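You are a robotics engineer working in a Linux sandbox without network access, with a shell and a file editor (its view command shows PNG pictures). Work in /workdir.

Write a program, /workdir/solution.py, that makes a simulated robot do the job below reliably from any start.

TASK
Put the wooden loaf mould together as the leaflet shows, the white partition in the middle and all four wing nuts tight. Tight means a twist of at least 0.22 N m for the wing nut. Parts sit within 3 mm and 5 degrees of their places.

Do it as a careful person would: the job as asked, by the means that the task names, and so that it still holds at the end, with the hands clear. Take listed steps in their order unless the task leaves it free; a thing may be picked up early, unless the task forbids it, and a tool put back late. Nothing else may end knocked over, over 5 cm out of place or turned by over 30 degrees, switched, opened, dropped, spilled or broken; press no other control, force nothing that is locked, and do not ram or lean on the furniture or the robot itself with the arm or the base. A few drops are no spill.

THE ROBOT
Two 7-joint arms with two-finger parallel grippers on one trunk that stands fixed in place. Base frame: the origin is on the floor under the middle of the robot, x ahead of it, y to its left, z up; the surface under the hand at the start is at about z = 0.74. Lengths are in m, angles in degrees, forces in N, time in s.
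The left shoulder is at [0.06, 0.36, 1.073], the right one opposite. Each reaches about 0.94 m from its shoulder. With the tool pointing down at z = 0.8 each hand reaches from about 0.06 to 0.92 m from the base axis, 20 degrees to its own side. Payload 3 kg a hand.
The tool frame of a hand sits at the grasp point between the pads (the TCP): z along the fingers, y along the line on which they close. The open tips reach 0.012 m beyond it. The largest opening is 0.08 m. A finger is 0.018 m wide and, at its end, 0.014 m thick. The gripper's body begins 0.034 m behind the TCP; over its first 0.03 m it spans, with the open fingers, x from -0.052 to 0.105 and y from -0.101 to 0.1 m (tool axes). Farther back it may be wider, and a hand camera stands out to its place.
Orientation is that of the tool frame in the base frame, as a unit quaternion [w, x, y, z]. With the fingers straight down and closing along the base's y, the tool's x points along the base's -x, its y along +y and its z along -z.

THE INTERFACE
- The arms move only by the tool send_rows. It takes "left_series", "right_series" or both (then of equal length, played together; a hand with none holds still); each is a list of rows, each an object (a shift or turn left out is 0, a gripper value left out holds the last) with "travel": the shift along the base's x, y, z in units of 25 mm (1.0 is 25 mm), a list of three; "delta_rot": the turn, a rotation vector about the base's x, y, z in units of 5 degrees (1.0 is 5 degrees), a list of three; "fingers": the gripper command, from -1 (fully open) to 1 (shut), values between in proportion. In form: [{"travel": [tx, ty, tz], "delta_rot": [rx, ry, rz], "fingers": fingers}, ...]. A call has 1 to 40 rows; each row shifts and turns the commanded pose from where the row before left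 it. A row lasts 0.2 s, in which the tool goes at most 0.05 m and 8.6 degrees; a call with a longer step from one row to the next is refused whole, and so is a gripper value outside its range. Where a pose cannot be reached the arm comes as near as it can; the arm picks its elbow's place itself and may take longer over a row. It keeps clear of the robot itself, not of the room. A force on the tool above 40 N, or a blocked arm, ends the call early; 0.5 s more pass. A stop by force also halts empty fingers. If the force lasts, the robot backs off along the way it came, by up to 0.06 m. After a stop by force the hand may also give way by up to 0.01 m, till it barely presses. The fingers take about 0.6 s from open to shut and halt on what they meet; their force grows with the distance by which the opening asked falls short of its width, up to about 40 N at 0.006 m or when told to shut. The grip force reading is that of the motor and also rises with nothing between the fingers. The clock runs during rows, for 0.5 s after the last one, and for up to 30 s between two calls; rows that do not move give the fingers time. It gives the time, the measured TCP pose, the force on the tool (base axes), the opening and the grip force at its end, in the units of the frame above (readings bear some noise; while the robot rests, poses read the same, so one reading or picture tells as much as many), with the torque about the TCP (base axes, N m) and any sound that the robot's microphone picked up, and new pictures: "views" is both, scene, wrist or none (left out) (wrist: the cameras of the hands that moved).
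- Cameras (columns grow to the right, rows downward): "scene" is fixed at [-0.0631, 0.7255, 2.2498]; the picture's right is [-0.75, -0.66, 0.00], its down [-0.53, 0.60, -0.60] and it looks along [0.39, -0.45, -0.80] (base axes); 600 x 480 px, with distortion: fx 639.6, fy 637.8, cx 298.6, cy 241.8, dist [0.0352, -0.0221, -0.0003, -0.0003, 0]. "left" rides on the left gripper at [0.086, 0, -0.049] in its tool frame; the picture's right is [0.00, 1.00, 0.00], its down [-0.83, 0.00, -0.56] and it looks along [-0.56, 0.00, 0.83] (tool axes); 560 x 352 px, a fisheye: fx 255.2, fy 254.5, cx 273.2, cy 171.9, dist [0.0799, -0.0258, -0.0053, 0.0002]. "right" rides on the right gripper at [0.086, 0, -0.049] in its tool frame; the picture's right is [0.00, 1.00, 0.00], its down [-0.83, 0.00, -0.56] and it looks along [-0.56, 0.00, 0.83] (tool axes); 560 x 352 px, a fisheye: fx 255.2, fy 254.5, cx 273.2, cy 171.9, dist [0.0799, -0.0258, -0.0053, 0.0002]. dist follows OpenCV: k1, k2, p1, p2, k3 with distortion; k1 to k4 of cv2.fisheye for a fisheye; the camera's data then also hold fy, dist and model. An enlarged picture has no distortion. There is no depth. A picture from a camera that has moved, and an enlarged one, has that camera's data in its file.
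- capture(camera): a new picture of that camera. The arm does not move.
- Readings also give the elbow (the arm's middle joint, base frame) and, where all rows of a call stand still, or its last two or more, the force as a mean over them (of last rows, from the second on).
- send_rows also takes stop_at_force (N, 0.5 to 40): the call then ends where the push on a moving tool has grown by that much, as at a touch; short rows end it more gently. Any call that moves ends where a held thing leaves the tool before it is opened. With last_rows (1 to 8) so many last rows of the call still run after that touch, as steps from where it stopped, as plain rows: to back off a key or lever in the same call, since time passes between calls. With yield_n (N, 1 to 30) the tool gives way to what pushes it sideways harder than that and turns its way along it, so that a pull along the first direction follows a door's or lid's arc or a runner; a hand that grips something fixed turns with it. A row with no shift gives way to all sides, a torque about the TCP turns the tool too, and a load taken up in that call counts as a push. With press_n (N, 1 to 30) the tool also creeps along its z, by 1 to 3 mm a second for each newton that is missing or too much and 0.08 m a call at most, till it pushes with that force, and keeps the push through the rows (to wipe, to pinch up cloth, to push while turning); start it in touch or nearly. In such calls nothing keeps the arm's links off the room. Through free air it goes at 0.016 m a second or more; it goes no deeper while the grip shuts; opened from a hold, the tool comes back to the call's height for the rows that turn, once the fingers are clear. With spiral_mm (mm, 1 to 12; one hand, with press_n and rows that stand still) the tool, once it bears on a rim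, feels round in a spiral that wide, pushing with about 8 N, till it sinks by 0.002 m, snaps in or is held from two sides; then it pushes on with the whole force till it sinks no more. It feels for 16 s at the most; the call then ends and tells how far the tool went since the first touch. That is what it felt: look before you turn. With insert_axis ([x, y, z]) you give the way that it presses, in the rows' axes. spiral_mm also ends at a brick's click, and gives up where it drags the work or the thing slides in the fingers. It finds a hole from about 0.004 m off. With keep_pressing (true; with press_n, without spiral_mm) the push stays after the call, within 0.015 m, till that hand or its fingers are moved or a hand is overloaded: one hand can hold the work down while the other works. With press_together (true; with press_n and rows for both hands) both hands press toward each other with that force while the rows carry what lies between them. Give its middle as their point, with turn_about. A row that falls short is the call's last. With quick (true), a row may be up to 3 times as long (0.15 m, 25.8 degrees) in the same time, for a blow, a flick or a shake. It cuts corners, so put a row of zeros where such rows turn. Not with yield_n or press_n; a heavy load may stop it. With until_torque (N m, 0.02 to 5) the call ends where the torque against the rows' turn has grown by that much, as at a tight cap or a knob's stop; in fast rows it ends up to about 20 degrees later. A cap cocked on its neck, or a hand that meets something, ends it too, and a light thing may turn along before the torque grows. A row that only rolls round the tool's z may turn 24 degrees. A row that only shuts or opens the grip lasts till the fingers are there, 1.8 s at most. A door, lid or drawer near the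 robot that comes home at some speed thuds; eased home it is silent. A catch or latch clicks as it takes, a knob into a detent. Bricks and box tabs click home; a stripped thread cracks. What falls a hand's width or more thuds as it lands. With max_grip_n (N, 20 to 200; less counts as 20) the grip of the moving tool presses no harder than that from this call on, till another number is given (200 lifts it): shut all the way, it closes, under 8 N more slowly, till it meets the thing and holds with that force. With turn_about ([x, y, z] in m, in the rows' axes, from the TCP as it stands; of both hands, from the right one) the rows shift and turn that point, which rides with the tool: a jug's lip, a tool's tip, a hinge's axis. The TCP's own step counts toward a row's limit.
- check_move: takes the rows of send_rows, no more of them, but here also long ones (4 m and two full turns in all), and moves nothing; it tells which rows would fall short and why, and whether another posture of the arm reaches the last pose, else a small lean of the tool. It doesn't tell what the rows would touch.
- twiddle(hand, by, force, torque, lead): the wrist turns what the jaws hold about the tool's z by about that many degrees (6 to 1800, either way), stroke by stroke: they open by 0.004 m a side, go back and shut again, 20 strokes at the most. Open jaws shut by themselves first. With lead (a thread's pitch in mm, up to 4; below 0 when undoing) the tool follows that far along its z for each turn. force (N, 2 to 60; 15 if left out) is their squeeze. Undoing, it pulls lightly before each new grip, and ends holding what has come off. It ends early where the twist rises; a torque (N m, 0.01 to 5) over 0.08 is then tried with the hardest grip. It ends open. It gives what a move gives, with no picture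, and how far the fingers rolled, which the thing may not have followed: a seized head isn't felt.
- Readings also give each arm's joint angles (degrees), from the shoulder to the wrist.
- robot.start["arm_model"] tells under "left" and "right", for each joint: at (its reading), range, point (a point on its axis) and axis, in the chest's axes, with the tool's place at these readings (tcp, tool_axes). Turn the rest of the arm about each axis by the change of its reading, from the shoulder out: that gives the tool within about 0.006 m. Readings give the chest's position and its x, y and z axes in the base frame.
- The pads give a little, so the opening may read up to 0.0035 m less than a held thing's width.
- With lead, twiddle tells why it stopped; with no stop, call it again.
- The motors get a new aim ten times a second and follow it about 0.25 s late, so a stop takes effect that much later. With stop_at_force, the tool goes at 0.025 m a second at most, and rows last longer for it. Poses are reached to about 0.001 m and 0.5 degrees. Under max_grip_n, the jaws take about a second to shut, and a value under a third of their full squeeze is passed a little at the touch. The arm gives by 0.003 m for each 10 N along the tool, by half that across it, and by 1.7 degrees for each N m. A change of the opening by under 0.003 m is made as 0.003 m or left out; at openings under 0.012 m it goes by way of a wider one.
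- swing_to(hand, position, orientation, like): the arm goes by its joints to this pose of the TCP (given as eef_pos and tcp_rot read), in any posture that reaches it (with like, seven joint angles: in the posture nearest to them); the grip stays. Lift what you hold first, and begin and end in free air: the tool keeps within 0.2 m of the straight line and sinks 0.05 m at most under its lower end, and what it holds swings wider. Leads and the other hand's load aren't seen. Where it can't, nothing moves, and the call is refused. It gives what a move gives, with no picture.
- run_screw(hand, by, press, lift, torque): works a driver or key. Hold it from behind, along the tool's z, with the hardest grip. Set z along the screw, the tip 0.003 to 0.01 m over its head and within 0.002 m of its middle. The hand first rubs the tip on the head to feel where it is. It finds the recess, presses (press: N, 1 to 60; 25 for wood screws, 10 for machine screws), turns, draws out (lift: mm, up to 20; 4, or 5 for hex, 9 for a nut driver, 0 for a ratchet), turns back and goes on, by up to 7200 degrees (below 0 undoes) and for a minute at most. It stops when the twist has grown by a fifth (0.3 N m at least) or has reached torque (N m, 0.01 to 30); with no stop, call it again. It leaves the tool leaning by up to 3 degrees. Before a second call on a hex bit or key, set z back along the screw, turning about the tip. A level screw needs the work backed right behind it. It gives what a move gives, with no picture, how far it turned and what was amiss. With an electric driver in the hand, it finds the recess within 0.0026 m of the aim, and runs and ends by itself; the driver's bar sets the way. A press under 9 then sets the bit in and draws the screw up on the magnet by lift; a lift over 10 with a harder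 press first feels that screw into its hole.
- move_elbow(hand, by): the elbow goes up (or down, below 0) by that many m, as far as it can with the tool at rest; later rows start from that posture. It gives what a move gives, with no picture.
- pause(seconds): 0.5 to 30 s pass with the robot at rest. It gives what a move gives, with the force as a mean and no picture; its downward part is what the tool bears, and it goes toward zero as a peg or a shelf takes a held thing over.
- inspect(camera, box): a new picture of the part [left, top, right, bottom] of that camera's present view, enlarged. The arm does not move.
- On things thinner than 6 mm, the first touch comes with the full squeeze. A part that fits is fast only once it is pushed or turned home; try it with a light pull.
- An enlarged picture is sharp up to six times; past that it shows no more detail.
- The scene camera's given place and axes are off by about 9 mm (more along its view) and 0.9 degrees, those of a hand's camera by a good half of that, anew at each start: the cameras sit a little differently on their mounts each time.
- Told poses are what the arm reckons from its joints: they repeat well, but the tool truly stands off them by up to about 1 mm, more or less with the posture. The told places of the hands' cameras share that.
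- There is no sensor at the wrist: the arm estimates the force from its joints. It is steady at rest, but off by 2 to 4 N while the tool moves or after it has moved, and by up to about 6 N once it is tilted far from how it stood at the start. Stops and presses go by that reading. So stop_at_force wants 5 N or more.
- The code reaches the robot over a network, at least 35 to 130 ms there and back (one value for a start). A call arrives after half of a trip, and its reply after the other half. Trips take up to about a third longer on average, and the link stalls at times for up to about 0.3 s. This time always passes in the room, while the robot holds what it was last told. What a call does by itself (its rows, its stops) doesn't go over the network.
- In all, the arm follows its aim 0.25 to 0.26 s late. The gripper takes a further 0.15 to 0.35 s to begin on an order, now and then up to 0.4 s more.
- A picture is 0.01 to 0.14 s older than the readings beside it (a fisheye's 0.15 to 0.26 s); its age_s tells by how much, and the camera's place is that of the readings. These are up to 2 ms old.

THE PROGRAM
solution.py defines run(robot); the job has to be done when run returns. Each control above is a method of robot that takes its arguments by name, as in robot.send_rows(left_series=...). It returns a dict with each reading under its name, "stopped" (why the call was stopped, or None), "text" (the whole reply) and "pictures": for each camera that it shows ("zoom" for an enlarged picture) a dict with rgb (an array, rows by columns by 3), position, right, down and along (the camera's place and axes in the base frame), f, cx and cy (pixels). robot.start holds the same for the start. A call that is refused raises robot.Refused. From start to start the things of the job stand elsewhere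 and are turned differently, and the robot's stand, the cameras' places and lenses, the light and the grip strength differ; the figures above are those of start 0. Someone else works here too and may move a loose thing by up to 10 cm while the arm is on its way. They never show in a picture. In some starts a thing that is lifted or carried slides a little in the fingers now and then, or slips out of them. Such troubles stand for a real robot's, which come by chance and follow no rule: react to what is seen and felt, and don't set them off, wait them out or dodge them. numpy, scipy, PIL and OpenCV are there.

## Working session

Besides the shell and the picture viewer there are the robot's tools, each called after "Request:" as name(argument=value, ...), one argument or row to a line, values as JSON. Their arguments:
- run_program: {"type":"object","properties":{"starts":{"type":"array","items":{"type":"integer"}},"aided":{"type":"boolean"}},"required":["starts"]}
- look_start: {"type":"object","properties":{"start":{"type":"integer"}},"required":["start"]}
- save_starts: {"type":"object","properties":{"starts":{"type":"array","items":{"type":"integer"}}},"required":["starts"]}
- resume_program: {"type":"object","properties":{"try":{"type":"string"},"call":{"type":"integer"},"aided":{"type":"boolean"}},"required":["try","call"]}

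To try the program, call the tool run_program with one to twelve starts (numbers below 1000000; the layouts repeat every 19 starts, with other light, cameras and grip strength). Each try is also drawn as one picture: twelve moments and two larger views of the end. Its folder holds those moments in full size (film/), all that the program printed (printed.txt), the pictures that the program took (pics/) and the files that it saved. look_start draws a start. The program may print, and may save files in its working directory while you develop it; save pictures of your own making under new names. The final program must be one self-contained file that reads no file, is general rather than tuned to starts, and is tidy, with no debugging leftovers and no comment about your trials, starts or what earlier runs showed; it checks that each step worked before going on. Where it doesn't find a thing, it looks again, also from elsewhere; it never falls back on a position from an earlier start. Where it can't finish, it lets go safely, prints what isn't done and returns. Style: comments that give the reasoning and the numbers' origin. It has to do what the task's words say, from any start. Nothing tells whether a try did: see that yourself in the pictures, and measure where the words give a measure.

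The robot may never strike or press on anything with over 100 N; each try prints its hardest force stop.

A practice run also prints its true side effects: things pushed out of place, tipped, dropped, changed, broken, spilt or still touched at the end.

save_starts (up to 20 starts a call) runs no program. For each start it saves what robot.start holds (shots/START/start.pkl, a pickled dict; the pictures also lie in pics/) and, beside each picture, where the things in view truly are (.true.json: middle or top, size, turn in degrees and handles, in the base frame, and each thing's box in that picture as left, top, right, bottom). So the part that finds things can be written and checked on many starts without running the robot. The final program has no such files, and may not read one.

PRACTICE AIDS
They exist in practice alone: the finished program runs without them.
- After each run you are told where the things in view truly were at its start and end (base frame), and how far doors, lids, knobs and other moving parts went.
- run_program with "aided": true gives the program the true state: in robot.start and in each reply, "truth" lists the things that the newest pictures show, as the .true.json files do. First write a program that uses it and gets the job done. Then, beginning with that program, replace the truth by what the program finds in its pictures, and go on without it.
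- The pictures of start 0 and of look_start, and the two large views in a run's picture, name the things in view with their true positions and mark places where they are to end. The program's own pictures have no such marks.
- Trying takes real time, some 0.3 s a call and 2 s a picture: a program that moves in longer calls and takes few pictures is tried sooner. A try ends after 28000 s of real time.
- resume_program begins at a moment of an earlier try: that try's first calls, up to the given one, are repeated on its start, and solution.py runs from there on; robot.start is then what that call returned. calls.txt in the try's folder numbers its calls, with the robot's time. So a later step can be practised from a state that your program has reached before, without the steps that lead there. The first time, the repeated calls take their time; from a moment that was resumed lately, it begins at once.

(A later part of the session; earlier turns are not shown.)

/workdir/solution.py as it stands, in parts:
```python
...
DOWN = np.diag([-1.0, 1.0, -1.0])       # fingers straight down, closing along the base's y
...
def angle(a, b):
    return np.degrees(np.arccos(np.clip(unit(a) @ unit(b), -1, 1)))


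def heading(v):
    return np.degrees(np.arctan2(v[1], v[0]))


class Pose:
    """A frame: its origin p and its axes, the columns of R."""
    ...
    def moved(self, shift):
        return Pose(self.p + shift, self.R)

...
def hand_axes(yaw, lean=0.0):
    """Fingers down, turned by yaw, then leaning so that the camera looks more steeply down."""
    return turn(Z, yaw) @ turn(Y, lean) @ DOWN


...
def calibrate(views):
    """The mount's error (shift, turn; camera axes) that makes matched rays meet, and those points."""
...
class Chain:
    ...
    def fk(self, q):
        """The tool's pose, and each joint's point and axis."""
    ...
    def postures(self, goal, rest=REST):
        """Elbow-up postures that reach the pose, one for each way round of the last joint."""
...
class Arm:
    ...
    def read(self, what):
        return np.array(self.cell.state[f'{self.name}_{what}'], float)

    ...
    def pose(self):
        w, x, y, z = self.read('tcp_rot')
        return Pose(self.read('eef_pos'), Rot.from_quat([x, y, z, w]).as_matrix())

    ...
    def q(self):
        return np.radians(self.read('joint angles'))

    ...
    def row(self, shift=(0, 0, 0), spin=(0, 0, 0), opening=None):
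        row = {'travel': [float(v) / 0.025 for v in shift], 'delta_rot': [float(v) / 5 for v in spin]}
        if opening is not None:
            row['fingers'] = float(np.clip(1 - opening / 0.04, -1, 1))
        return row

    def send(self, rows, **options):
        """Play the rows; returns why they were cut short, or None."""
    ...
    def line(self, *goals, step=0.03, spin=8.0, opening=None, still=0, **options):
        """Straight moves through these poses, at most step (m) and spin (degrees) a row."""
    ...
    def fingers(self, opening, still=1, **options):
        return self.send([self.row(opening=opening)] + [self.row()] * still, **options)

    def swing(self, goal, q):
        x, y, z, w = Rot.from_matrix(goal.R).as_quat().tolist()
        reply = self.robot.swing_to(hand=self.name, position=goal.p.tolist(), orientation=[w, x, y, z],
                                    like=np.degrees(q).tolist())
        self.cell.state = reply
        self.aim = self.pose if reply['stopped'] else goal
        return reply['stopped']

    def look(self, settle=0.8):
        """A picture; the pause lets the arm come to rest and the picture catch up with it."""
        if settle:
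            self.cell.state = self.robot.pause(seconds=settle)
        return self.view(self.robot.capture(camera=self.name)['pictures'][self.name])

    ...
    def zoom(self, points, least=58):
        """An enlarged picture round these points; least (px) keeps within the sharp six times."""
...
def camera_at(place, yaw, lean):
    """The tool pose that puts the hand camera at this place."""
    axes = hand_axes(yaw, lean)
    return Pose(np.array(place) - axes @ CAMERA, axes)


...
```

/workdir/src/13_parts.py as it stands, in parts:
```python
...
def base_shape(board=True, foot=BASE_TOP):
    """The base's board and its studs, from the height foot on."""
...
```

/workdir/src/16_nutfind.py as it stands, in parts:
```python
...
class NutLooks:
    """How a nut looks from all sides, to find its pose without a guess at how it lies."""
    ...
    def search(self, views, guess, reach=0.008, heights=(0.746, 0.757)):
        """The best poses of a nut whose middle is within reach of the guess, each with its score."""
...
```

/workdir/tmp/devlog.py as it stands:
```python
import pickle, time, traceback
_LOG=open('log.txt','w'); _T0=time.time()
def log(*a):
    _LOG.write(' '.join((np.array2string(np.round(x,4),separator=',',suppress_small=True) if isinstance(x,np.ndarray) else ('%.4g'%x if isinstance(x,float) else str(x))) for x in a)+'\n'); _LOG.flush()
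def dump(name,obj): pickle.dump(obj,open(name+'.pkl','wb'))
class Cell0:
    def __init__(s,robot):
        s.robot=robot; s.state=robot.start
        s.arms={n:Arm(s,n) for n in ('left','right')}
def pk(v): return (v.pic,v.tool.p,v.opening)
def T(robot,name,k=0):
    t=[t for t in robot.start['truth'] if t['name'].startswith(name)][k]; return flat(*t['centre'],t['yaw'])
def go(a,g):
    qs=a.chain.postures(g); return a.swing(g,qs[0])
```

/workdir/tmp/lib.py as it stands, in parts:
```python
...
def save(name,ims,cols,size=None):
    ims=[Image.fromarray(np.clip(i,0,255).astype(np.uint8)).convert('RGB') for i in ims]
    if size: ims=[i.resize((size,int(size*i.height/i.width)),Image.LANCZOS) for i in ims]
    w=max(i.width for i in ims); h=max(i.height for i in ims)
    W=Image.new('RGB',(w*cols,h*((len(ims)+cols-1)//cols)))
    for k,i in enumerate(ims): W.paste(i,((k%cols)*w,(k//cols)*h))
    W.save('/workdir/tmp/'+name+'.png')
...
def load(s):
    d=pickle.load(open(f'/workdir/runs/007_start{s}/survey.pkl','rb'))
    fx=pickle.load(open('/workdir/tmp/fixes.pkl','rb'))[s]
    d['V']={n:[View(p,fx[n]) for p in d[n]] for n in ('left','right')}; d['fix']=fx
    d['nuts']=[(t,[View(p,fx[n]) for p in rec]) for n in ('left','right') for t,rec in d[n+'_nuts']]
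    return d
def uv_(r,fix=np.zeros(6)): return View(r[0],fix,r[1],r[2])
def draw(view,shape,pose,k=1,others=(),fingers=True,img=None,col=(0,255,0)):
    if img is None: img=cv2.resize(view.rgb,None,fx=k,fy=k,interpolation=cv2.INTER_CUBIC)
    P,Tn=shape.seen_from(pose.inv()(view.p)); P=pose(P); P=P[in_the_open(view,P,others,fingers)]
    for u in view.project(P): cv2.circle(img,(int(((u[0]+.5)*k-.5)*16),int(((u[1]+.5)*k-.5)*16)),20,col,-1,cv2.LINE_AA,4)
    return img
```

View /workdir/tmp/a.png

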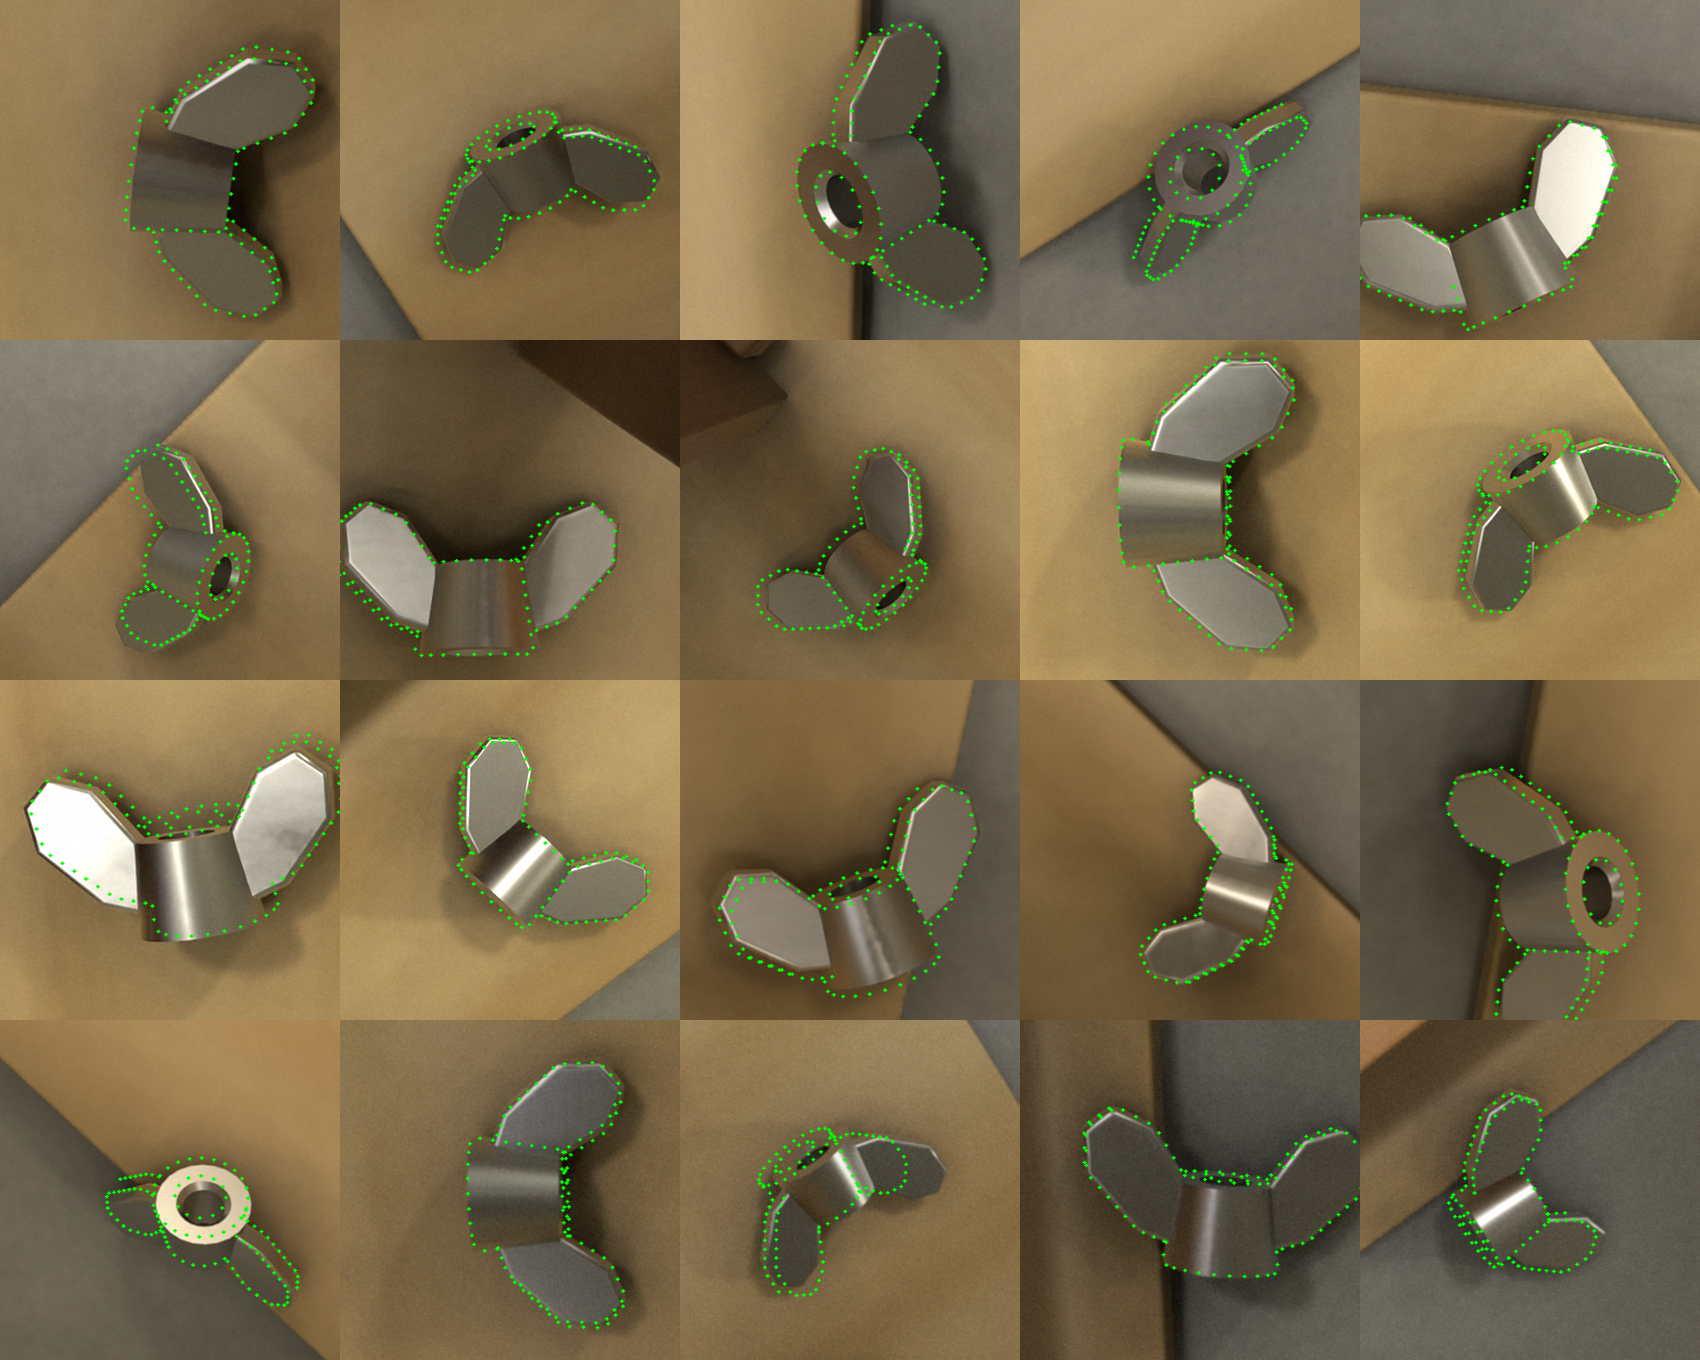

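```bash
cd /workdir; cat >> tmp/devlog.py <<'EOF'
SURVEY0=[((0.42,0.36,1.17),0,15),((0.62,0.36,1.16),0,38),((0.60,0.47,1.17),-75,5),((0.66,0.25,1.2),-165,20),((0.58,0.08,1.18),70,25),((0.42,0.06,1.15),0,5),((0.58,0.2,1.08),-100,35)]
def survey0(a):
    V=[]
    for (x,y,z),yaw,lean in SURVEY0:
        go(a,camera_at([x,y*a.sign,z],yaw*a.sign,lean)); V.append(a.look())
    a.fix,P=calibrate(V); log(a.name,a.fix,len(P)); return V
def cube(p,r): return p+r*np.array([[i,j,k] for i in (-1,1) for j in (-1,1) for k in (-1,1)])
def st(a,tag,s=None): log(tag,'t=%.1f'%a.cell.state['t'],a.pose.p,'F',a.read('contact_force').round(1),'T',a.read('ft_torque').round(3),'op %.4f'%a.opening,'q7 %.0f'%np.degrees(a.q[6]),s)
def roll(a,deg,step=24,**o):
    n=int(np.ceil(abs(deg)/step)); return a.send([a.row(spin=-a.aim.R[:,2]*deg/n)]*n,**o)
def go7(a,g,q7):
    "hover at g's place with joint 7 near q7"
    qs=a.chain.postures(g); q=qs[0].copy(); q[6]=np.radians(q7); t=a.chain.fk(q)[0]; return a.swing(t,q)
EOF
cat > tmp/e1.py <<'EOF'
def run(robot):
    c=Cell0(robot); out={'nuts':[]}
    nuts=[t for t in robot.start['truth'] if t['name']=='wing nut']
    up=[t for t in nuts if t['tilt']<5][0]
    B=T(robot,'studded')
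    a=c.arms['left' if up['centre'][1]>B.p[1] else 'right']
    for b in c.arms.values(): go(b,Pose([0.35,0.45*b.sign,1.1],DOWN))
    V=survey0(a); out['fix']=a.fix; out['survey']=[pk(v) for v in V]
    B,sup,k=fit(BASE,Pose([*B.p[:2],TABLE],B.R),V,(0.004,0.002,0.0015),np.array([.01,.01,.003,.1,.1,5])); log('base',B.p,heading(B.R[:,0]),sup)
    S=B(STUDS); S=S[np.argsort(np.linalg.norm(S[:,:2]-[0.06,0.36*a.sign],axis=1))]
    out['studs']=[]
    for s in S[:3][::-1]:
        go7(a,Pose(s+[0,0,0.08],DOWN),-170); W=[]
        for i in range(4):
            if i: roll(a,-80)
            a.look(); W.append(a.zoom(np.r_[cube(s,0.012),cube(s-0.06*Z,0.02)]))
        out['studs'].append([pk(v) for v in W])
    Bs=base_shape(False)
    B2,sup,k=fit(Bs,B,W,(0.002,0.001,0.0005),np.array([.003,.003,.003,.01,.01,.01])); log('stud',B2.p-B.p,sup,k)
    stud=S[0]+B2.p-B.p
    L=NutLooks()
    mine=[t for t in nuts if (t['centre'][1]>B.p[1])==(a.sign>0)]; mine.sort(key=lambda t:-t['tilt'])
    for t in mine:
        p=np.array(t['centre']); go7(a,Pose(p+[0,0,0.1],DOWN),-170); W=[]
        for i in range(4):
            if i: roll(a,-80)
            a.look(); W.append(a.zoom(cube(p,0.016)))
        out['nuts'].append((t,[pk(v) for v in W]))
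        F=L.search(W,p); R=[fit(NUT,p_,W,(0.002,0.0012,0.0008,0.0006),np.array([.004,.004,.004,15,15,15])) for p_,_ in F]
        N=max(R,key=lambda r:r[1])[0]; log('nut',t['centre'],t['tilt'],N(NUT_MIDDLE),angle(N.R[:,2],Z),[round(r[1],2) for r in R])
    dump('e1',out)
    yaw=heading(N.R[:,0])+90
    g=Pose([*N(0.013*Z)[:2],BOARD+0.017],hand_axes(yaw)); g2=Pose(g.p,hand_axes(yaw+180))
    best=min([(abs(np.degrees(q[6])+60),i,q) for i,G in enumerate((g,g2)) for q in a.chain.postures(G.moved(0.08*Z))],key=lambda r:r[0]); g=(g,g2)[best[1]]
    a.swing(g.moved(0.08*Z),best[2]); a.fingers(0.046); a.line(g.moved(0.01*Z)); s=a.line(g,step=0.003,still=2); st(a,'at nut',s)
    a.fingers(0,still=3); st(a,'shut'); a.line(g.moved(0.12*Z),still=2); st(a,'lifted')
    a.look(); v=a.zoom(cube(a.pose(0.006*Z),0.02)); out['held']=pk(v)
    G=Pose(stud+[0,0,0.017+0.03],DOWN); go7(a,G,-150); a.line(Pose(stud+[0,0,0.017+0.003],a.aim.R),still=3); st(a,'over'); log('stud',stud)
    out['over']=pk(a.zoom(cube(a.pose(0.012*Z),0.025)))
    s=a.line(a.aim.moved(-0.012*Z),step=0.001,stop_at_force=6); st(a,'touch',s)
    a.look(); out['touch']=pk(a.zoom(cube(a.pose(0.012*Z),0.025)))
    for i in range(4):
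        s=roll(a,-60,step=15,press_n=4); st(a,'roll',s); log(c.state['text'][-200:])
    a.look(); out['rolled']=pk(a.zoom(cube(a.pose(0.012*Z),0.025)))
    a.fingers(0.046,still=3); st(a,'open'); a.look(); out['open']=pk(a.zoom(cube(a.pose(0.012*Z),0.025)))
    dump('e1',out)
    roll(a,180); st(a,'back'); a.fingers(0,still=3); st(a,'shut')
    c.state=robot.twiddle(hand=a.name,by=360,lead=1.0); a.aim=a.pose; st(a,'twiddle'); log(c.state['text']); 
    a.fingers(0.05); a.line(a.aim.moved(0.05*Z)); a.look(); out['end']=pk(a.zoom(cube(stud,0.025)))
    dump('e1',out)
EOF
cat > tmp/mk.sh <<'EOF'
#!/bin/bash
cd /workdir; cat src/[0-9]*.py tmp/devlog.py $1 > solution.py; python3 -m py_compile solution.py
EOF
chmod +x tmp/mk.sh; tmp/mk.sh tmp/e1.py
```

```text
(no output)
```

Request:
run_program(
  starts=[13,16,17,18],
  aided=true,
)

```text
start 13: the program ran to its end; ended at 184 s after 138 calls; force stops 0; side effects: none; picture: runs/010_start13/film.png
truly, at the start (base frame, m): studded base board middle [0.678, 0.002, 0.786], turned -10.0 degrees; grooved side middle [0.604, 0.239, 0.779], turned 176.0 degrees; end wall middle [0.725, 0.356, 0.779], turned -96.0 degrees; grooved side middle [0.615, -0.192, 0.779], turned 5.0 degrees; end wall middle [0.662, -0.265, 0.779], turned -85.0 degrees; loaf partition middle [0.668, -0.335, 0.779], turned -85.0 degrees; wing nut middle [0.637, 0.385, 0.752], turned 58.0 degrees; wing nut middle [0.786, 0.39, 0.752], turned 133.0 degrees; wing nut middle [0.509, -0.292, 0.752], turned 82.0 degrees; wing nut middle [0.523, -0.337, 0.756], turned -10.0 degrees; right mould parts board middle [0.621, -0.264, 0.749], turned -85.0 degrees; left mould parts board middle [0.682, 0.33, 0.749], turned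 -96.0 degrees
truly, at the end (base frame, m): studded base board middle [0.678, 0.001, 0.786], turned -10.0 degrees; grooved side middle [0.604, 0.239, 0.779], turned 176.0 degrees; end wall middle [0.725, 0.356, 0.779], turned -96.0 degrees; grooved side middle [0.615, -0.192, 0.779], turned 5.0 degrees; end wall middle [0.662, -0.265, 0.779], turned -85.0 degrees; loaf partition middle [0.668, -0.335, 0.779], turned -85.0 degrees; wing nut middle [0.637, 0.385, 0.752], turned 58.0 degrees; wing nut middle [0.786, 0.39, 0.752], turned 133.0 degrees; wing nut middle [0.507, -0.291, 0.752], turned 81.0 degrees; wing nut middle [0.552, -0.029, 0.837], turned -140.0 degrees; right mould parts board middle [0.621, -0.264, 0.749], turned -85.0 degrees; left mould parts board middle [0.682, 0.33, 0.749], turned -96.0 degrees

start 16: the program ran to its end; ended at 146 s after 138 calls; force stops 3, the hardest at 40 N; side effects: none; picture: runs/010_start16/film.png
truly, at the start (base frame, m): studded base board middle [0.68, 0.014, 0.786], turned 173.0 degrees; grooved side middle [0.685, 0.323, 0.779], turned 23.0 degrees; end wall middle [0.682, 0.432, 0.779], turned -67.0 degrees; grooved side middle [0.661, -0.175, 0.779], turned -8.0 degrees; end wall middle [0.69, -0.257, 0.779], turned -98.0 degrees; loaf partition middle [0.68, -0.326, 0.779], turned -98.0 degrees; wing nut middle [0.563, 0.343, 0.756], turned 13.0 degrees; wing nut middle [0.764, 0.463, 0.752], turned 3.0 degrees; wing nut middle [0.534, -0.206, 0.752], turned -118.0 degrees; wing nut middle [0.539, -0.334, 0.752], turned -9.0 degrees; left mould parts board middle [0.657, 0.389, 0.749], turned -67.0 degrees; right mould parts board middle [0.651, -0.246, 0.749], turned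 -98.0 degrees
truly, at the end (base frame, m): studded base board middle [0.68, 0.014, 0.786], turned 174.0 degrees; grooved side middle [0.706, 0.376, 0.758], turned 26.0 degrees; end wall middle [0.684, 0.434, 0.779], turned -67.0 degrees; grooved side middle [0.661, -0.175, 0.779], turned -8.0 degrees; end wall middle [0.69, -0.257, 0.779], turned -98.0 degrees; loaf partition middle [0.68, -0.326, 0.779], turned -98.0 degrees; wing nut middle [0.608, 0.41, 0.756], turned 95.0 degrees; wing nut middle [0.758, 0.461, 0.752], turned 8.0 degrees; wing nut middle [0.534, -0.206, 0.752], turned -118.0 degrees; wing nut middle [0.539, -0.334, 0.752], turned -9.0 degrees; left mould parts board middle [0.651, 0.388, 0.749], turned -67.0 degrees; right mould parts board middle [0.651, -0.246, 0.749], turned -98.0 degrees; loaf mould leaflet middle [0.971, 0.093, 0.873], turned -86.0 degrees

start 17: the program ran to its end; ended at 180 s after 138 calls; force stops 0; side effects: none; picture: runs/010_start17/film.png
truly, at the start (base frame, m): studded base board middle [0.674, -0.002, 0.786], turned -26.0 degrees; grooved side middle [0.676, 0.209, 0.779], turned -1.0 degrees; end wall middle [0.719, 0.311, 0.779], turned -91.0 degrees; grooved side middle [0.676, -0.205, 0.779], turned -7.0 degrees; end wall middle [0.706, -0.287, 0.779], turned -97.0 degrees; loaf partition middle [0.697, -0.356, 0.779], turned -97.0 degrees; wing nut middle [0.633, 0.327, 0.752], turned 53.0 degrees; wing nut middle [0.67, 0.388, 0.752], turned -16.0 degrees; wing nut middle [0.506, -0.266, 0.747], turned 157.0 degrees; wing nut middle [0.554, -0.328, 0.756], turned -22.0 degrees; right mould parts board middle [0.666, -0.277, 0.749], turned -97.0 degrees; left mould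 parts board middle [0.678, 0.281, 0.749], turned -91.0 degrees
truly, at the end (base frame, m): studded base board middle [0.673, -0.001, 0.786], turned -26.0 degrees; grooved side middle [0.676, 0.209, 0.779], turned -1.0 degrees; end wall middle [0.719, 0.311, 0.779], turned -91.0 degrees; grooved side middle [0.675, -0.205, 0.779], turned -7.0 degrees; end wall middle [0.705, -0.287, 0.779], turned -97.0 degrees; loaf partition middle [0.697, -0.356, 0.779], turned -97.0 degrees; wing nut middle [0.633, 0.327, 0.752], turned 53.0 degrees; wing nut middle [0.67, 0.388, 0.752], turned -16.0 degrees; wing nut middle [0.506, -0.266, 0.747], turned 157.0 degrees; wing nut middle [0.544, 0.004, 0.837], turned -137.0 degrees; right mould parts board middle [0.666, -0.277, 0.749], turned -97.0 degrees; left mould parts board middle [0.678, 0.281, 0.749], turned -91.0 degrees; loaf mould leaflet middle [0.974, 0.097, 0.873], turned -94.0 degrees

start 18: the program ran to its end; ended at 174 s after 138 calls; force stops 0; side effects: none; picture: runs/010_start18/film.png
truly, at the start (base frame, m): studded base board middle [0.608, 0.086, 0.786], turned 86.0 degrees; grooved side middle [0.582, 0.359, 0.779], turned 179.0 degrees; end wall middle [0.523, 0.439, 0.779], turned -89.0 degrees; grooved side middle [0.461, -0.13, 0.779], turned 5.0 degrees; end wall middle [0.507, -0.203, 0.779], turned -85.0 degrees; loaf partition middle [0.512, -0.273, 0.779], turned -85.0 degrees; wing nut middle [0.372, 0.299, 0.751], turned 22.0 degrees; wing nut middle [0.377, 0.499, 0.752], turned 145.0 degrees; wing nut middle [0.361, -0.205, 0.756], turned 10.0 degrees; wing nut middle [0.367, -0.259, 0.752], turned 18.0 degrees; left mould parts board middle [0.483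, 0.409, 0.749], turned -89.0 degrees; right mould parts board middle [0.467, -0.201, 0.749], turned -85.0 degrees; loaf mould leaflet middle [0.835, 0.009, 0.873], turned -92.0 degrees
truly, at the end (base frame, m): studded base board middle [0.608, 0.086, 0.786], turned 86.0 degrees; grooved side middle [0.582, 0.359, 0.779], turned 179.0 degrees; end wall middle [0.523, 0.439, 0.779], turned -89.0 degrees; grooved side middle [0.461, -0.13, 0.779], turned 5.0 degrees; end wall middle [0.507, -0.203, 0.779], turned -85.0 degrees; loaf partition middle [0.512, -0.273, 0.779], turned -85.0 degrees; wing nut middle [0.372, 0.299, 0.751], turned 22.0 degrees; wing nut middle [0.377, 0.499, 0.752], turned 145.0 degrees; wing nut middle [0.549, -0.029, 0.837], turned -144.0 degrees; wing nut middle [0.367, -0.259, 0.752], turned 18.0 degrees; right mould parts board middle [0.466, -0.201, 0.749], turned -85.0 degrees; loaf mould leaflet middle [0.835, 0.009, 0.873], turned -92.0 degrees; left mould parts board middle [0.483, 0.409, 0.749], turned -89.0 degrees
```

```bash
cd /workdir; cat runs/010_start13/log.txt; grep -v "^ *$" runs/010_start16/log.txt | cut -c1-260 | head -14; grep -E "touch|roll |twid|stud|nut" runs/010_start17/log.txt | cut -c1-200; cat > tmp/t9.py <<'EOF'
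exec(open('/workdir/tmp/lib.py').read())
ims=[]
for s in (13,17,18):
    d=pickle.load(open(f'/workdir/runs/010_start{s}/e1.pkl','rb'))
    ims+=[d[k][0]['rgb'] for k in ('held','over','touch','open','end')]
save('a',ims,5,330)
EOF
python3 tmp/t9.py
```

```text
right [-0.0018, 0.0029, 0.0085,-0.0063,-0.0063,-0.0024] 405
base [0.6786,0.0026,0.7396] -10.04 0.6607
stud [ 0.0001,-0.0004,-0.0001] 0.3941 113
nut [0.509, -0.292, 0.752] 116 [ 0.5088,-0.2921, 0.7529] 116.6 [0.35, 0.31, 0.23, 0.26, 0.23, 0.2]
nut [0.523, -0.337, 0.756] 0 [ 0.5231,-0.3369, 0.7556] 11.25 [0.23, 0.22, 0.21, 0.21, 0.21, 0.19]
at nut t=130.6 [ 0.5237,-0.3376, 0.7645] F [-1.4,-0.2, 1.9] T [-0.11,-0.39, 0.  ] op 0.0459 q7 -74 None
shut t=132.4 [ 0.5231,-0.3378, 0.7639] F [-0.2,-1.3, 1.8] T [0.08,0.  ,0.1 ] op 0.0348 q7 -74 None
lifted t=134.2 [ 0.5231,-0.3377, 0.8836] F [-1.9,-0.1,-1.6] T [ 0.02,-0.22,-0.11] op 0.0348 q7 -76 None
over t=140.0 [ 0.553 ,-0.0281, 0.8516] F [ 0.2,-0.4,-3. ] T [ 0.07,-0.03, 0.05] op 0.0348 q7 -149 None
stud [ 0.5531,-0.0283, 0.8316]
touch t=142.3 [ 0.5531,-0.0288, 0.8464] F [-0.9,-0.5,-0.6] T [ 0.01,-0.26, 0.05] op 0.0348 q7 -149 stopped in row 7 (right hand): the force on the tool changed by as much as was asked; the commanded pose now lies on the row's line, as far along as the tool got
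roll t=145.5 [ 0.5532,-0.0286, 0.846 ] F [-1.8,-0.3, 4.5] T [-0.05, 0.07, 0.01] op 0.0346 q7 -93 None
w: [0.245, -0.247, 1.3171]
right joints allow a turn about the tool's z of: [250.0, -150.0]
chest position: [-0.0, 0.0001, 1.073]
chest axes: [[1.0, 0.0, 0.0001], [0.0, 1.0, 0.0], [-0.0001, 0.0, 1.0]]
roll t=146.9 [ 0.5534,-0.0286, 0.8457] F [-1.8,-1.5, 4.1] T [-0.09,-0.19,-0.09] op 0.0348 q7 -39 None
 [0.2332, -0.2289, 1.3171]
right joints allow a turn about the tool's z of: [190.0, -210.0]
chest position: [-0.0, 0.0001, 1.073]
chest axes: [[1.0, 0.0, 0.0001], [0.0, 1.0, 0.0], [-0.0001, 0.0, 1.0]]
roll t=148.4 [ 0.5535,-0.0287, 0.8456] F [-1.6,-2.5, 3.3] T [-0.21,-0.14,-0.05] op 0.0348 q7 16 None
 [0.2199, -0.2098, 1.3149]
right joints allow a turn about the tool's z of: [130.0, -270.0]
chest position: [-0.0, 0.0001, 1.073]
chest axes: [[1.0, 0.0, 0.0001], [0.0, 1.0, 0.0], [-0.0001, 0.0, 1.0]]
roll t=149.8 [ 0.5534,-0.029 , 0.8454] F [-0.3,-2.9, 2.5] T [-0.08,-0.01,-0.08] op 0.0348 q7 71 None
: [0.2041, -0.1891, 1.3109]
right joints allow a turn about the tool's z of: [70.0, -330.0]
chest position: [-0.0, 0.0001, 1.073]
chest axes: [[1.0, 0.0, 0.0001], [0.0, 1.0, 0.0], [-0.0001, 0.0, 1.0]]
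open t=153.8 [ 0.5535,-0.029 , 0.8455] F [-0.4,-0.2,-1.3] T [-0.08,-0.06,-0.08] op 0.0456 q7 71 None
back t=157.7 [ 0.5524,-0.0277, 0.8435] F [ 0.4, 0.1,-1.5] T [ 0.02, 0.07,-0.1 ] op 0.0456 q7 -91 None
shut t=159.5 [ 0.5526,-0.0282, 0.8434] F [ 0.3, 0. ,-0.5] T [-0.08,-0.04,-0.02] op 0.0348 q7 -91 None
twiddle t=179.3 [ 0.5528,-0.0298, 0.8422] F [ 0.9,-0.6,-0.4] T [0.03,0.04,0.05] op 0.0540 q7 76 None
t: 179.3
left_eef_pos: [0.351, 0.4495, 1.0999]
left_tcp_rot: [-0.001, 0.001, 1.0, 0.002]
left_contact_force: [0.4, -1.4, -0.8]
left_mean force: [0.6, -1.03, -0.75]
left_ft_torque: [0.11, 0.31, 0.12]
left_opening: 0.0799
left_finger_force: 0.0
left_joint angles: [-10.3, -47.1, -5.7, 155.1, -4.6, 71.9, -12.9]
left_elbow: [-0.114, 0.3368, 1.3478]
right_eef_pos: [0.5528, -0.0298, 0.8422]
right_tcp_rot: [-0.003, 0.427, 0.904, 0.001]
right_contact_force: [0.9, -0.6, -0.4]
right_mean force: [0.72, -0.52, -0.34]
right_ft_torque: [0.03, 0.04, 0.05]
right_opening: 0.054
right_finger_force: 0.0
right_joint angles: [48.6, 28.1, -14.8, 117.5, 12.5, 35.9, 75.9]
right_elbow: [0.221, -0.2088, 1.3139]
chest position: [0.0001, 0.0001, 1.073]
chest axes: [[1.0, 0.0, 0.0], [0.0, 1.0, 0.0], [0.0, 0.0, 1.0]]
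fingers rolled: 360.0
strokes: 3
left [ 0.0014, 0.0014,-0.0034,-0.002 ,-0.0062, 0.0038] 602
base [0.6802,0.0137,0.7409] 173.3 0.652
stud [-0.0015,-0.0006, 0.0006] 0.482 112
nut [0.764, 0.463, 0.752] 98 [0.765 ,0.4614,0.7556] 98.34 [0.45, 0.46, 0.3, 0.42, 0.3, 0.38]
nut [0.563, 0.343, 0.756] 0 [0.559 ,0.3514,0.756 ] 36.31 [0.05, 0.03, 0.04, 0.05, 0.03, 0.03]
at nut t=113.7 [0.5604,0.3517,0.7633] F [2. ,1.5,1.1] T [-0.11, 0.22, 0.31] op 0.0460 q7 -56 None
shut t=115.6 [0.5597,0.3513,0.7628] F [-0.1,-0.8, 0.9] T [-0.03, 0.25, 0.28] op 0.0046 q7 -56 None
lifted t=116.8 [0.5603,0.3512,0.8822] F [-0.1, 0.1,-0.2] T [0.  ,0.07,0.21] op 0.0000 q7 -56 None
over t=122.6 [0.5671,0.0783,0.8539] F [2. ,0.4,1.1] T [0.01,0.26,0.15] op 0.0000 q7 -148 None
stud [0.5675,0.0785,0.8338]
touch t=125.6 [0.5673,0.0787,0.844 ] F [0.5,0.7,5.7] T [0.11,0.28,0.22] op 0.0000 q7 -148 None
roll t=128.5 [0.5668,0.0785,0.8439] F [0.9,1.4,4.7] T [0. ,0.1,0.3] op 0.0000 q7 -202 None
[-0.115, -0.3359, 1.348]
left joints allow a turn about the tool's z of: [30.0, -360.0]
stud [-0.0001, 0.0001, 0.0008] 0.3623 112
nut [0.506, -0.266, 0.747] 94 [ 0.5049,-0.2666, 0.7482] 104.4 [0.29, 0.3, 0.28, 0.26, 0.26, 0.27]
nut [0.554, -0.328, 0.756] 0 [ 0.553 ,-0.3293, 0.757 ] 7.949 [0.26, 0.22, 0.24, 0.22, 0.18, 0.17]
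at nut t=127.6 [ 0.5529,-0.3294, 0.7635] F [-1.1,-0.6, 1.7] T [0.2 ,0.05,0.37] op 0.0460 q7 -61 None
stud [0.5452,0.0034,0.8327]
touch t=139.6 [0.545 ,0.0032,0.8459] F [ 0.5,-1.9,-0.2] T [ 0.28,-0.03, 0.1 ] op 0.0345 q7 -148 stopped in row 10 (right hand): the force on the tool changed by as much as was asked; the commanded pos
roll t=142.9 [0.5449,0.0031,0.8457] F [-1.3,-3.3, 5.6] T [0.39,0.22,0.19] op 0.0345 q7 -93 None
roll t=144.3 [0.5446,0.0039,0.8457] F [-5.7,-6.1, 6. ] T [ 0.52,-0.23,-0.04] op 0.0345 q7 -38 None
roll t=145.7 [0.544 ,0.0042,0.8455] F [ 0.5,-1.7, 1.5] T [0.34,0.31,0.2 ] op 0.0345 q7 17 None
roll t=147.1 [0.5444,0.0043,0.8453] F [-2.2,-0.6, 3. ] T [0.07,0.23,0.13] op 0.0345 q7 71 None
twiddle t=176.1 [0.5442,0.0033,0.8424] F [ 2.3,-2.7,-1.4] T [0.34,0.24,0.14] op 0.0541 q7 77 None
```

View /workdir/tmp/a.png

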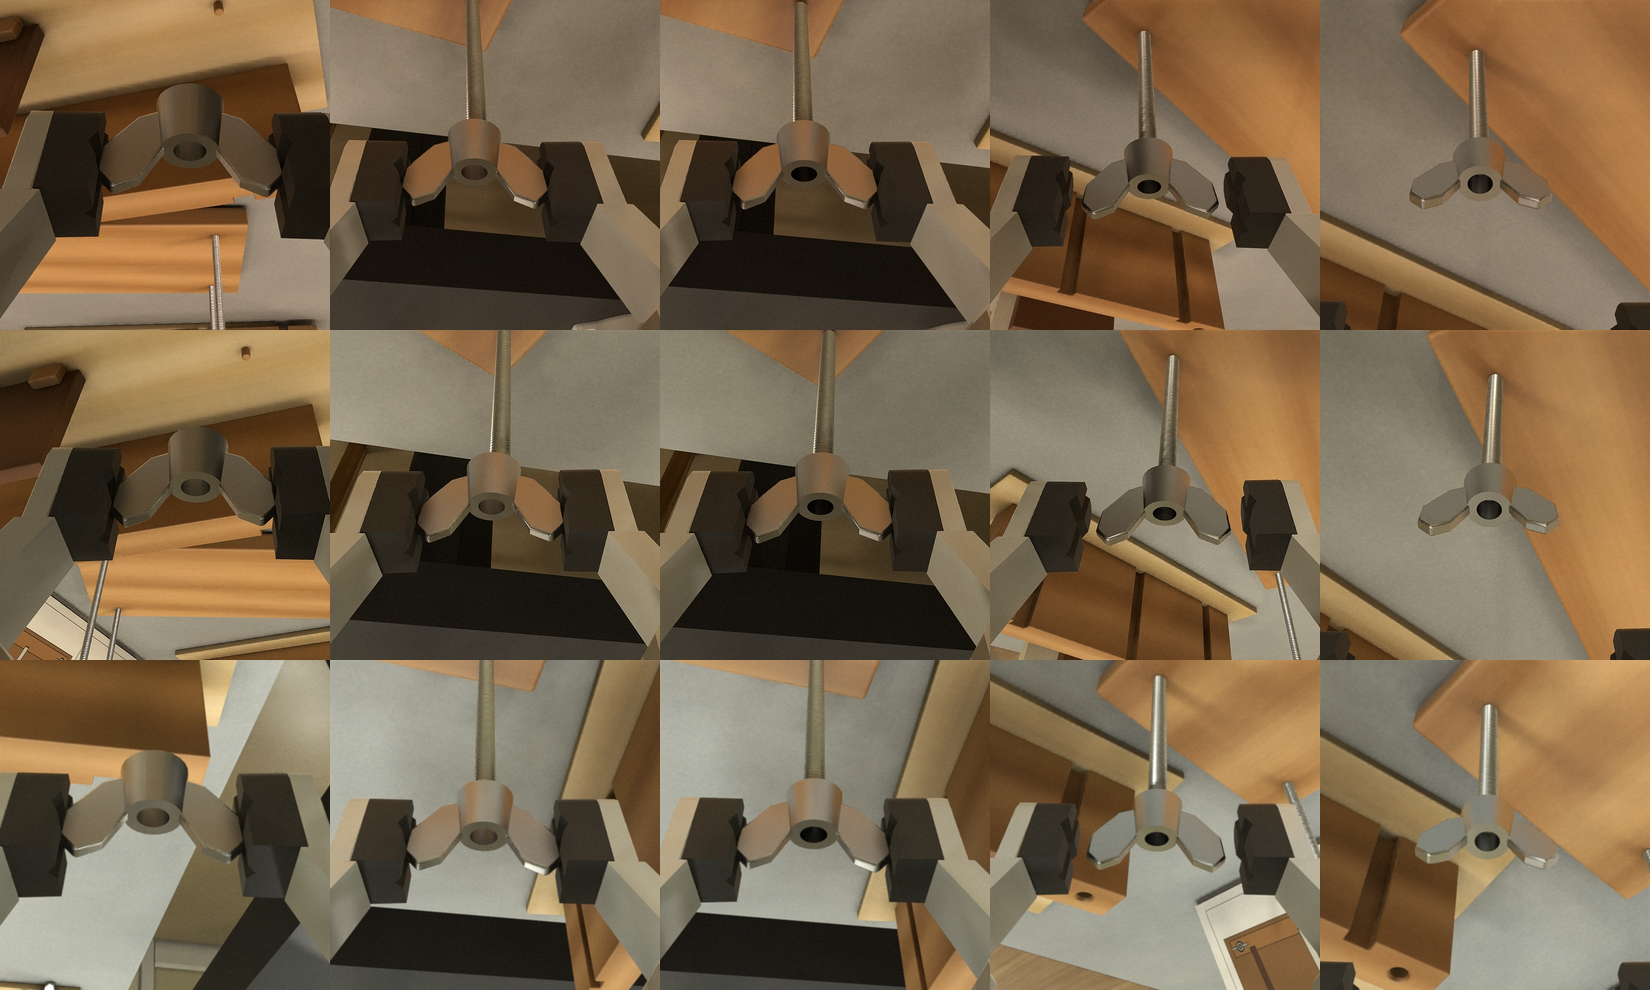

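View /workdir/runs/010_start16/film.png

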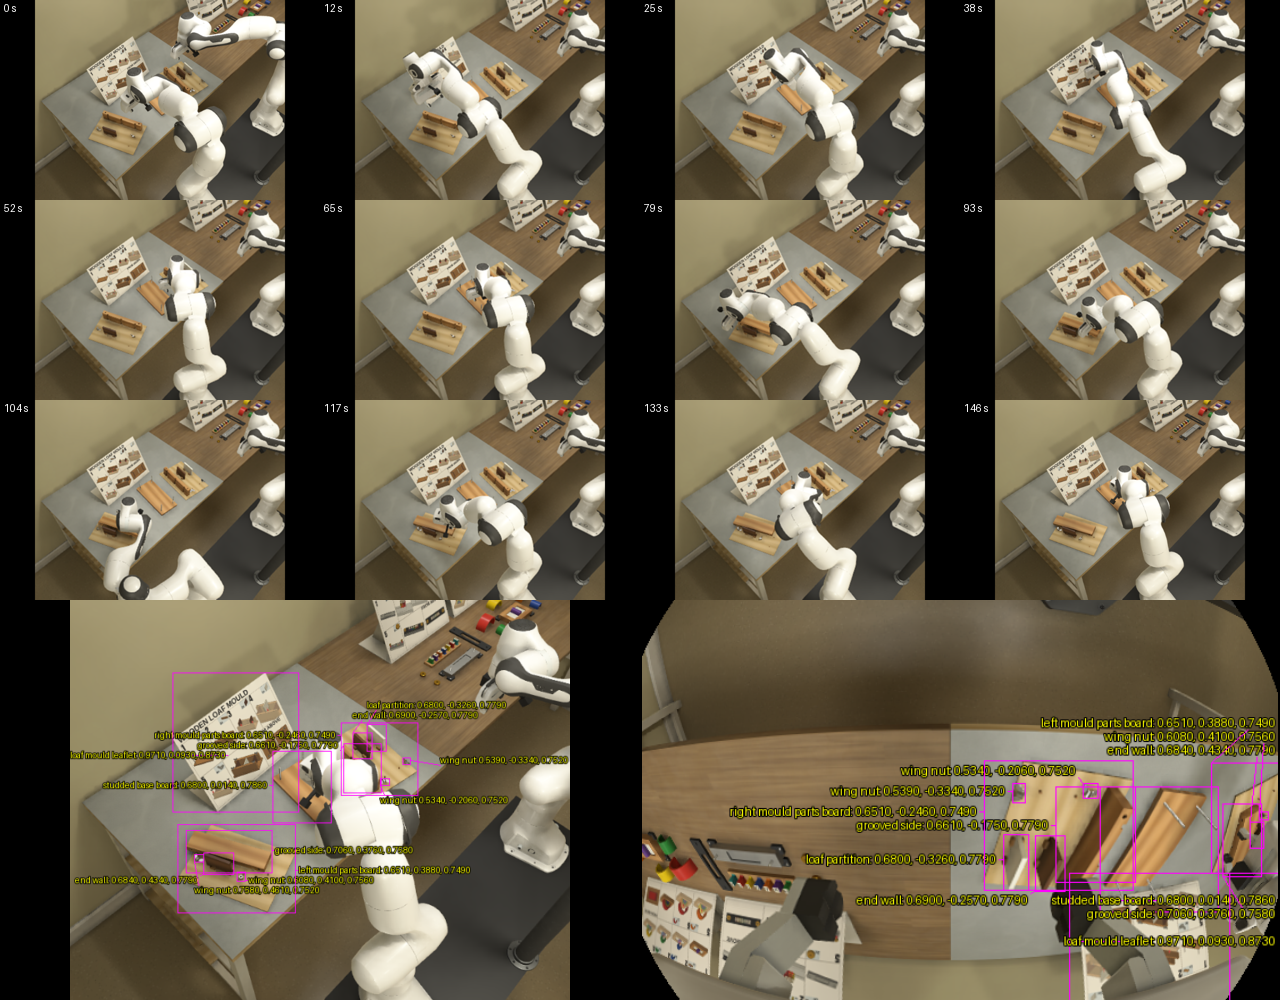

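```bash
cd /workdir; tail -n 8 runs/010_start13/log.txt | cut -c1-600; tail -n 12 runs/010_start13/calls.txt | cut -c1-300; cat > tmp/t9.py <<'EOF'
exec(open('/workdir/tmp/lib.py').read())
ims=[];L=NutLooks()
for s in (13,17,18):
    d=pickle.load(open(f'/workdir/runs/010_start{s}/e1.pkl','rb'))
    for t,W in d['nuts']:
        W=[uv_(r,d['fix']) for r in W]; p=np.array(t['centre'])
        F=L.search(W,p); R=[fit(NUT,p_,W,(0.002,0.0012,0.0008,0.0006),np.array([.004,.004,.004,15,15,15])) for p_,_ in F]
        N=max(R,key=lambda r:r[1])[0]
        ims+=[draw(v,NUT,N) for v in W]
save('a',ims[:16],4,420)
EOF
python3 tmp/t9.py
```

```text
right_opening: 0.054
right_finger_force: 0.0
right_joint angles: [48.6, 28.1, -14.8, 117.5, 12.5, 35.9, 75.9]
right_elbow: [0.221, -0.2088, 1.3139]
chest position: [0.0001, 0.0001, 1.073]
chest axes: [[1.0, 0.0, 0.0], [0.0, 1.0, 0.0], [0.0, 0.0, 1.0]]
fingers rolled: 360.0
strokes: 3
127 153.8 s send_rows
128 155.2 s pause
129 155.3 s capture
130 155.4 s inspect
131 157.7 s send_rows
132 159.5 s send_rows
133 179.3 s twiddle
134 180.8 s send_rows
135 181.9 s send_rows
136 183.3 s pause
137 183.4 s capture
138 183.6 s inspect
```

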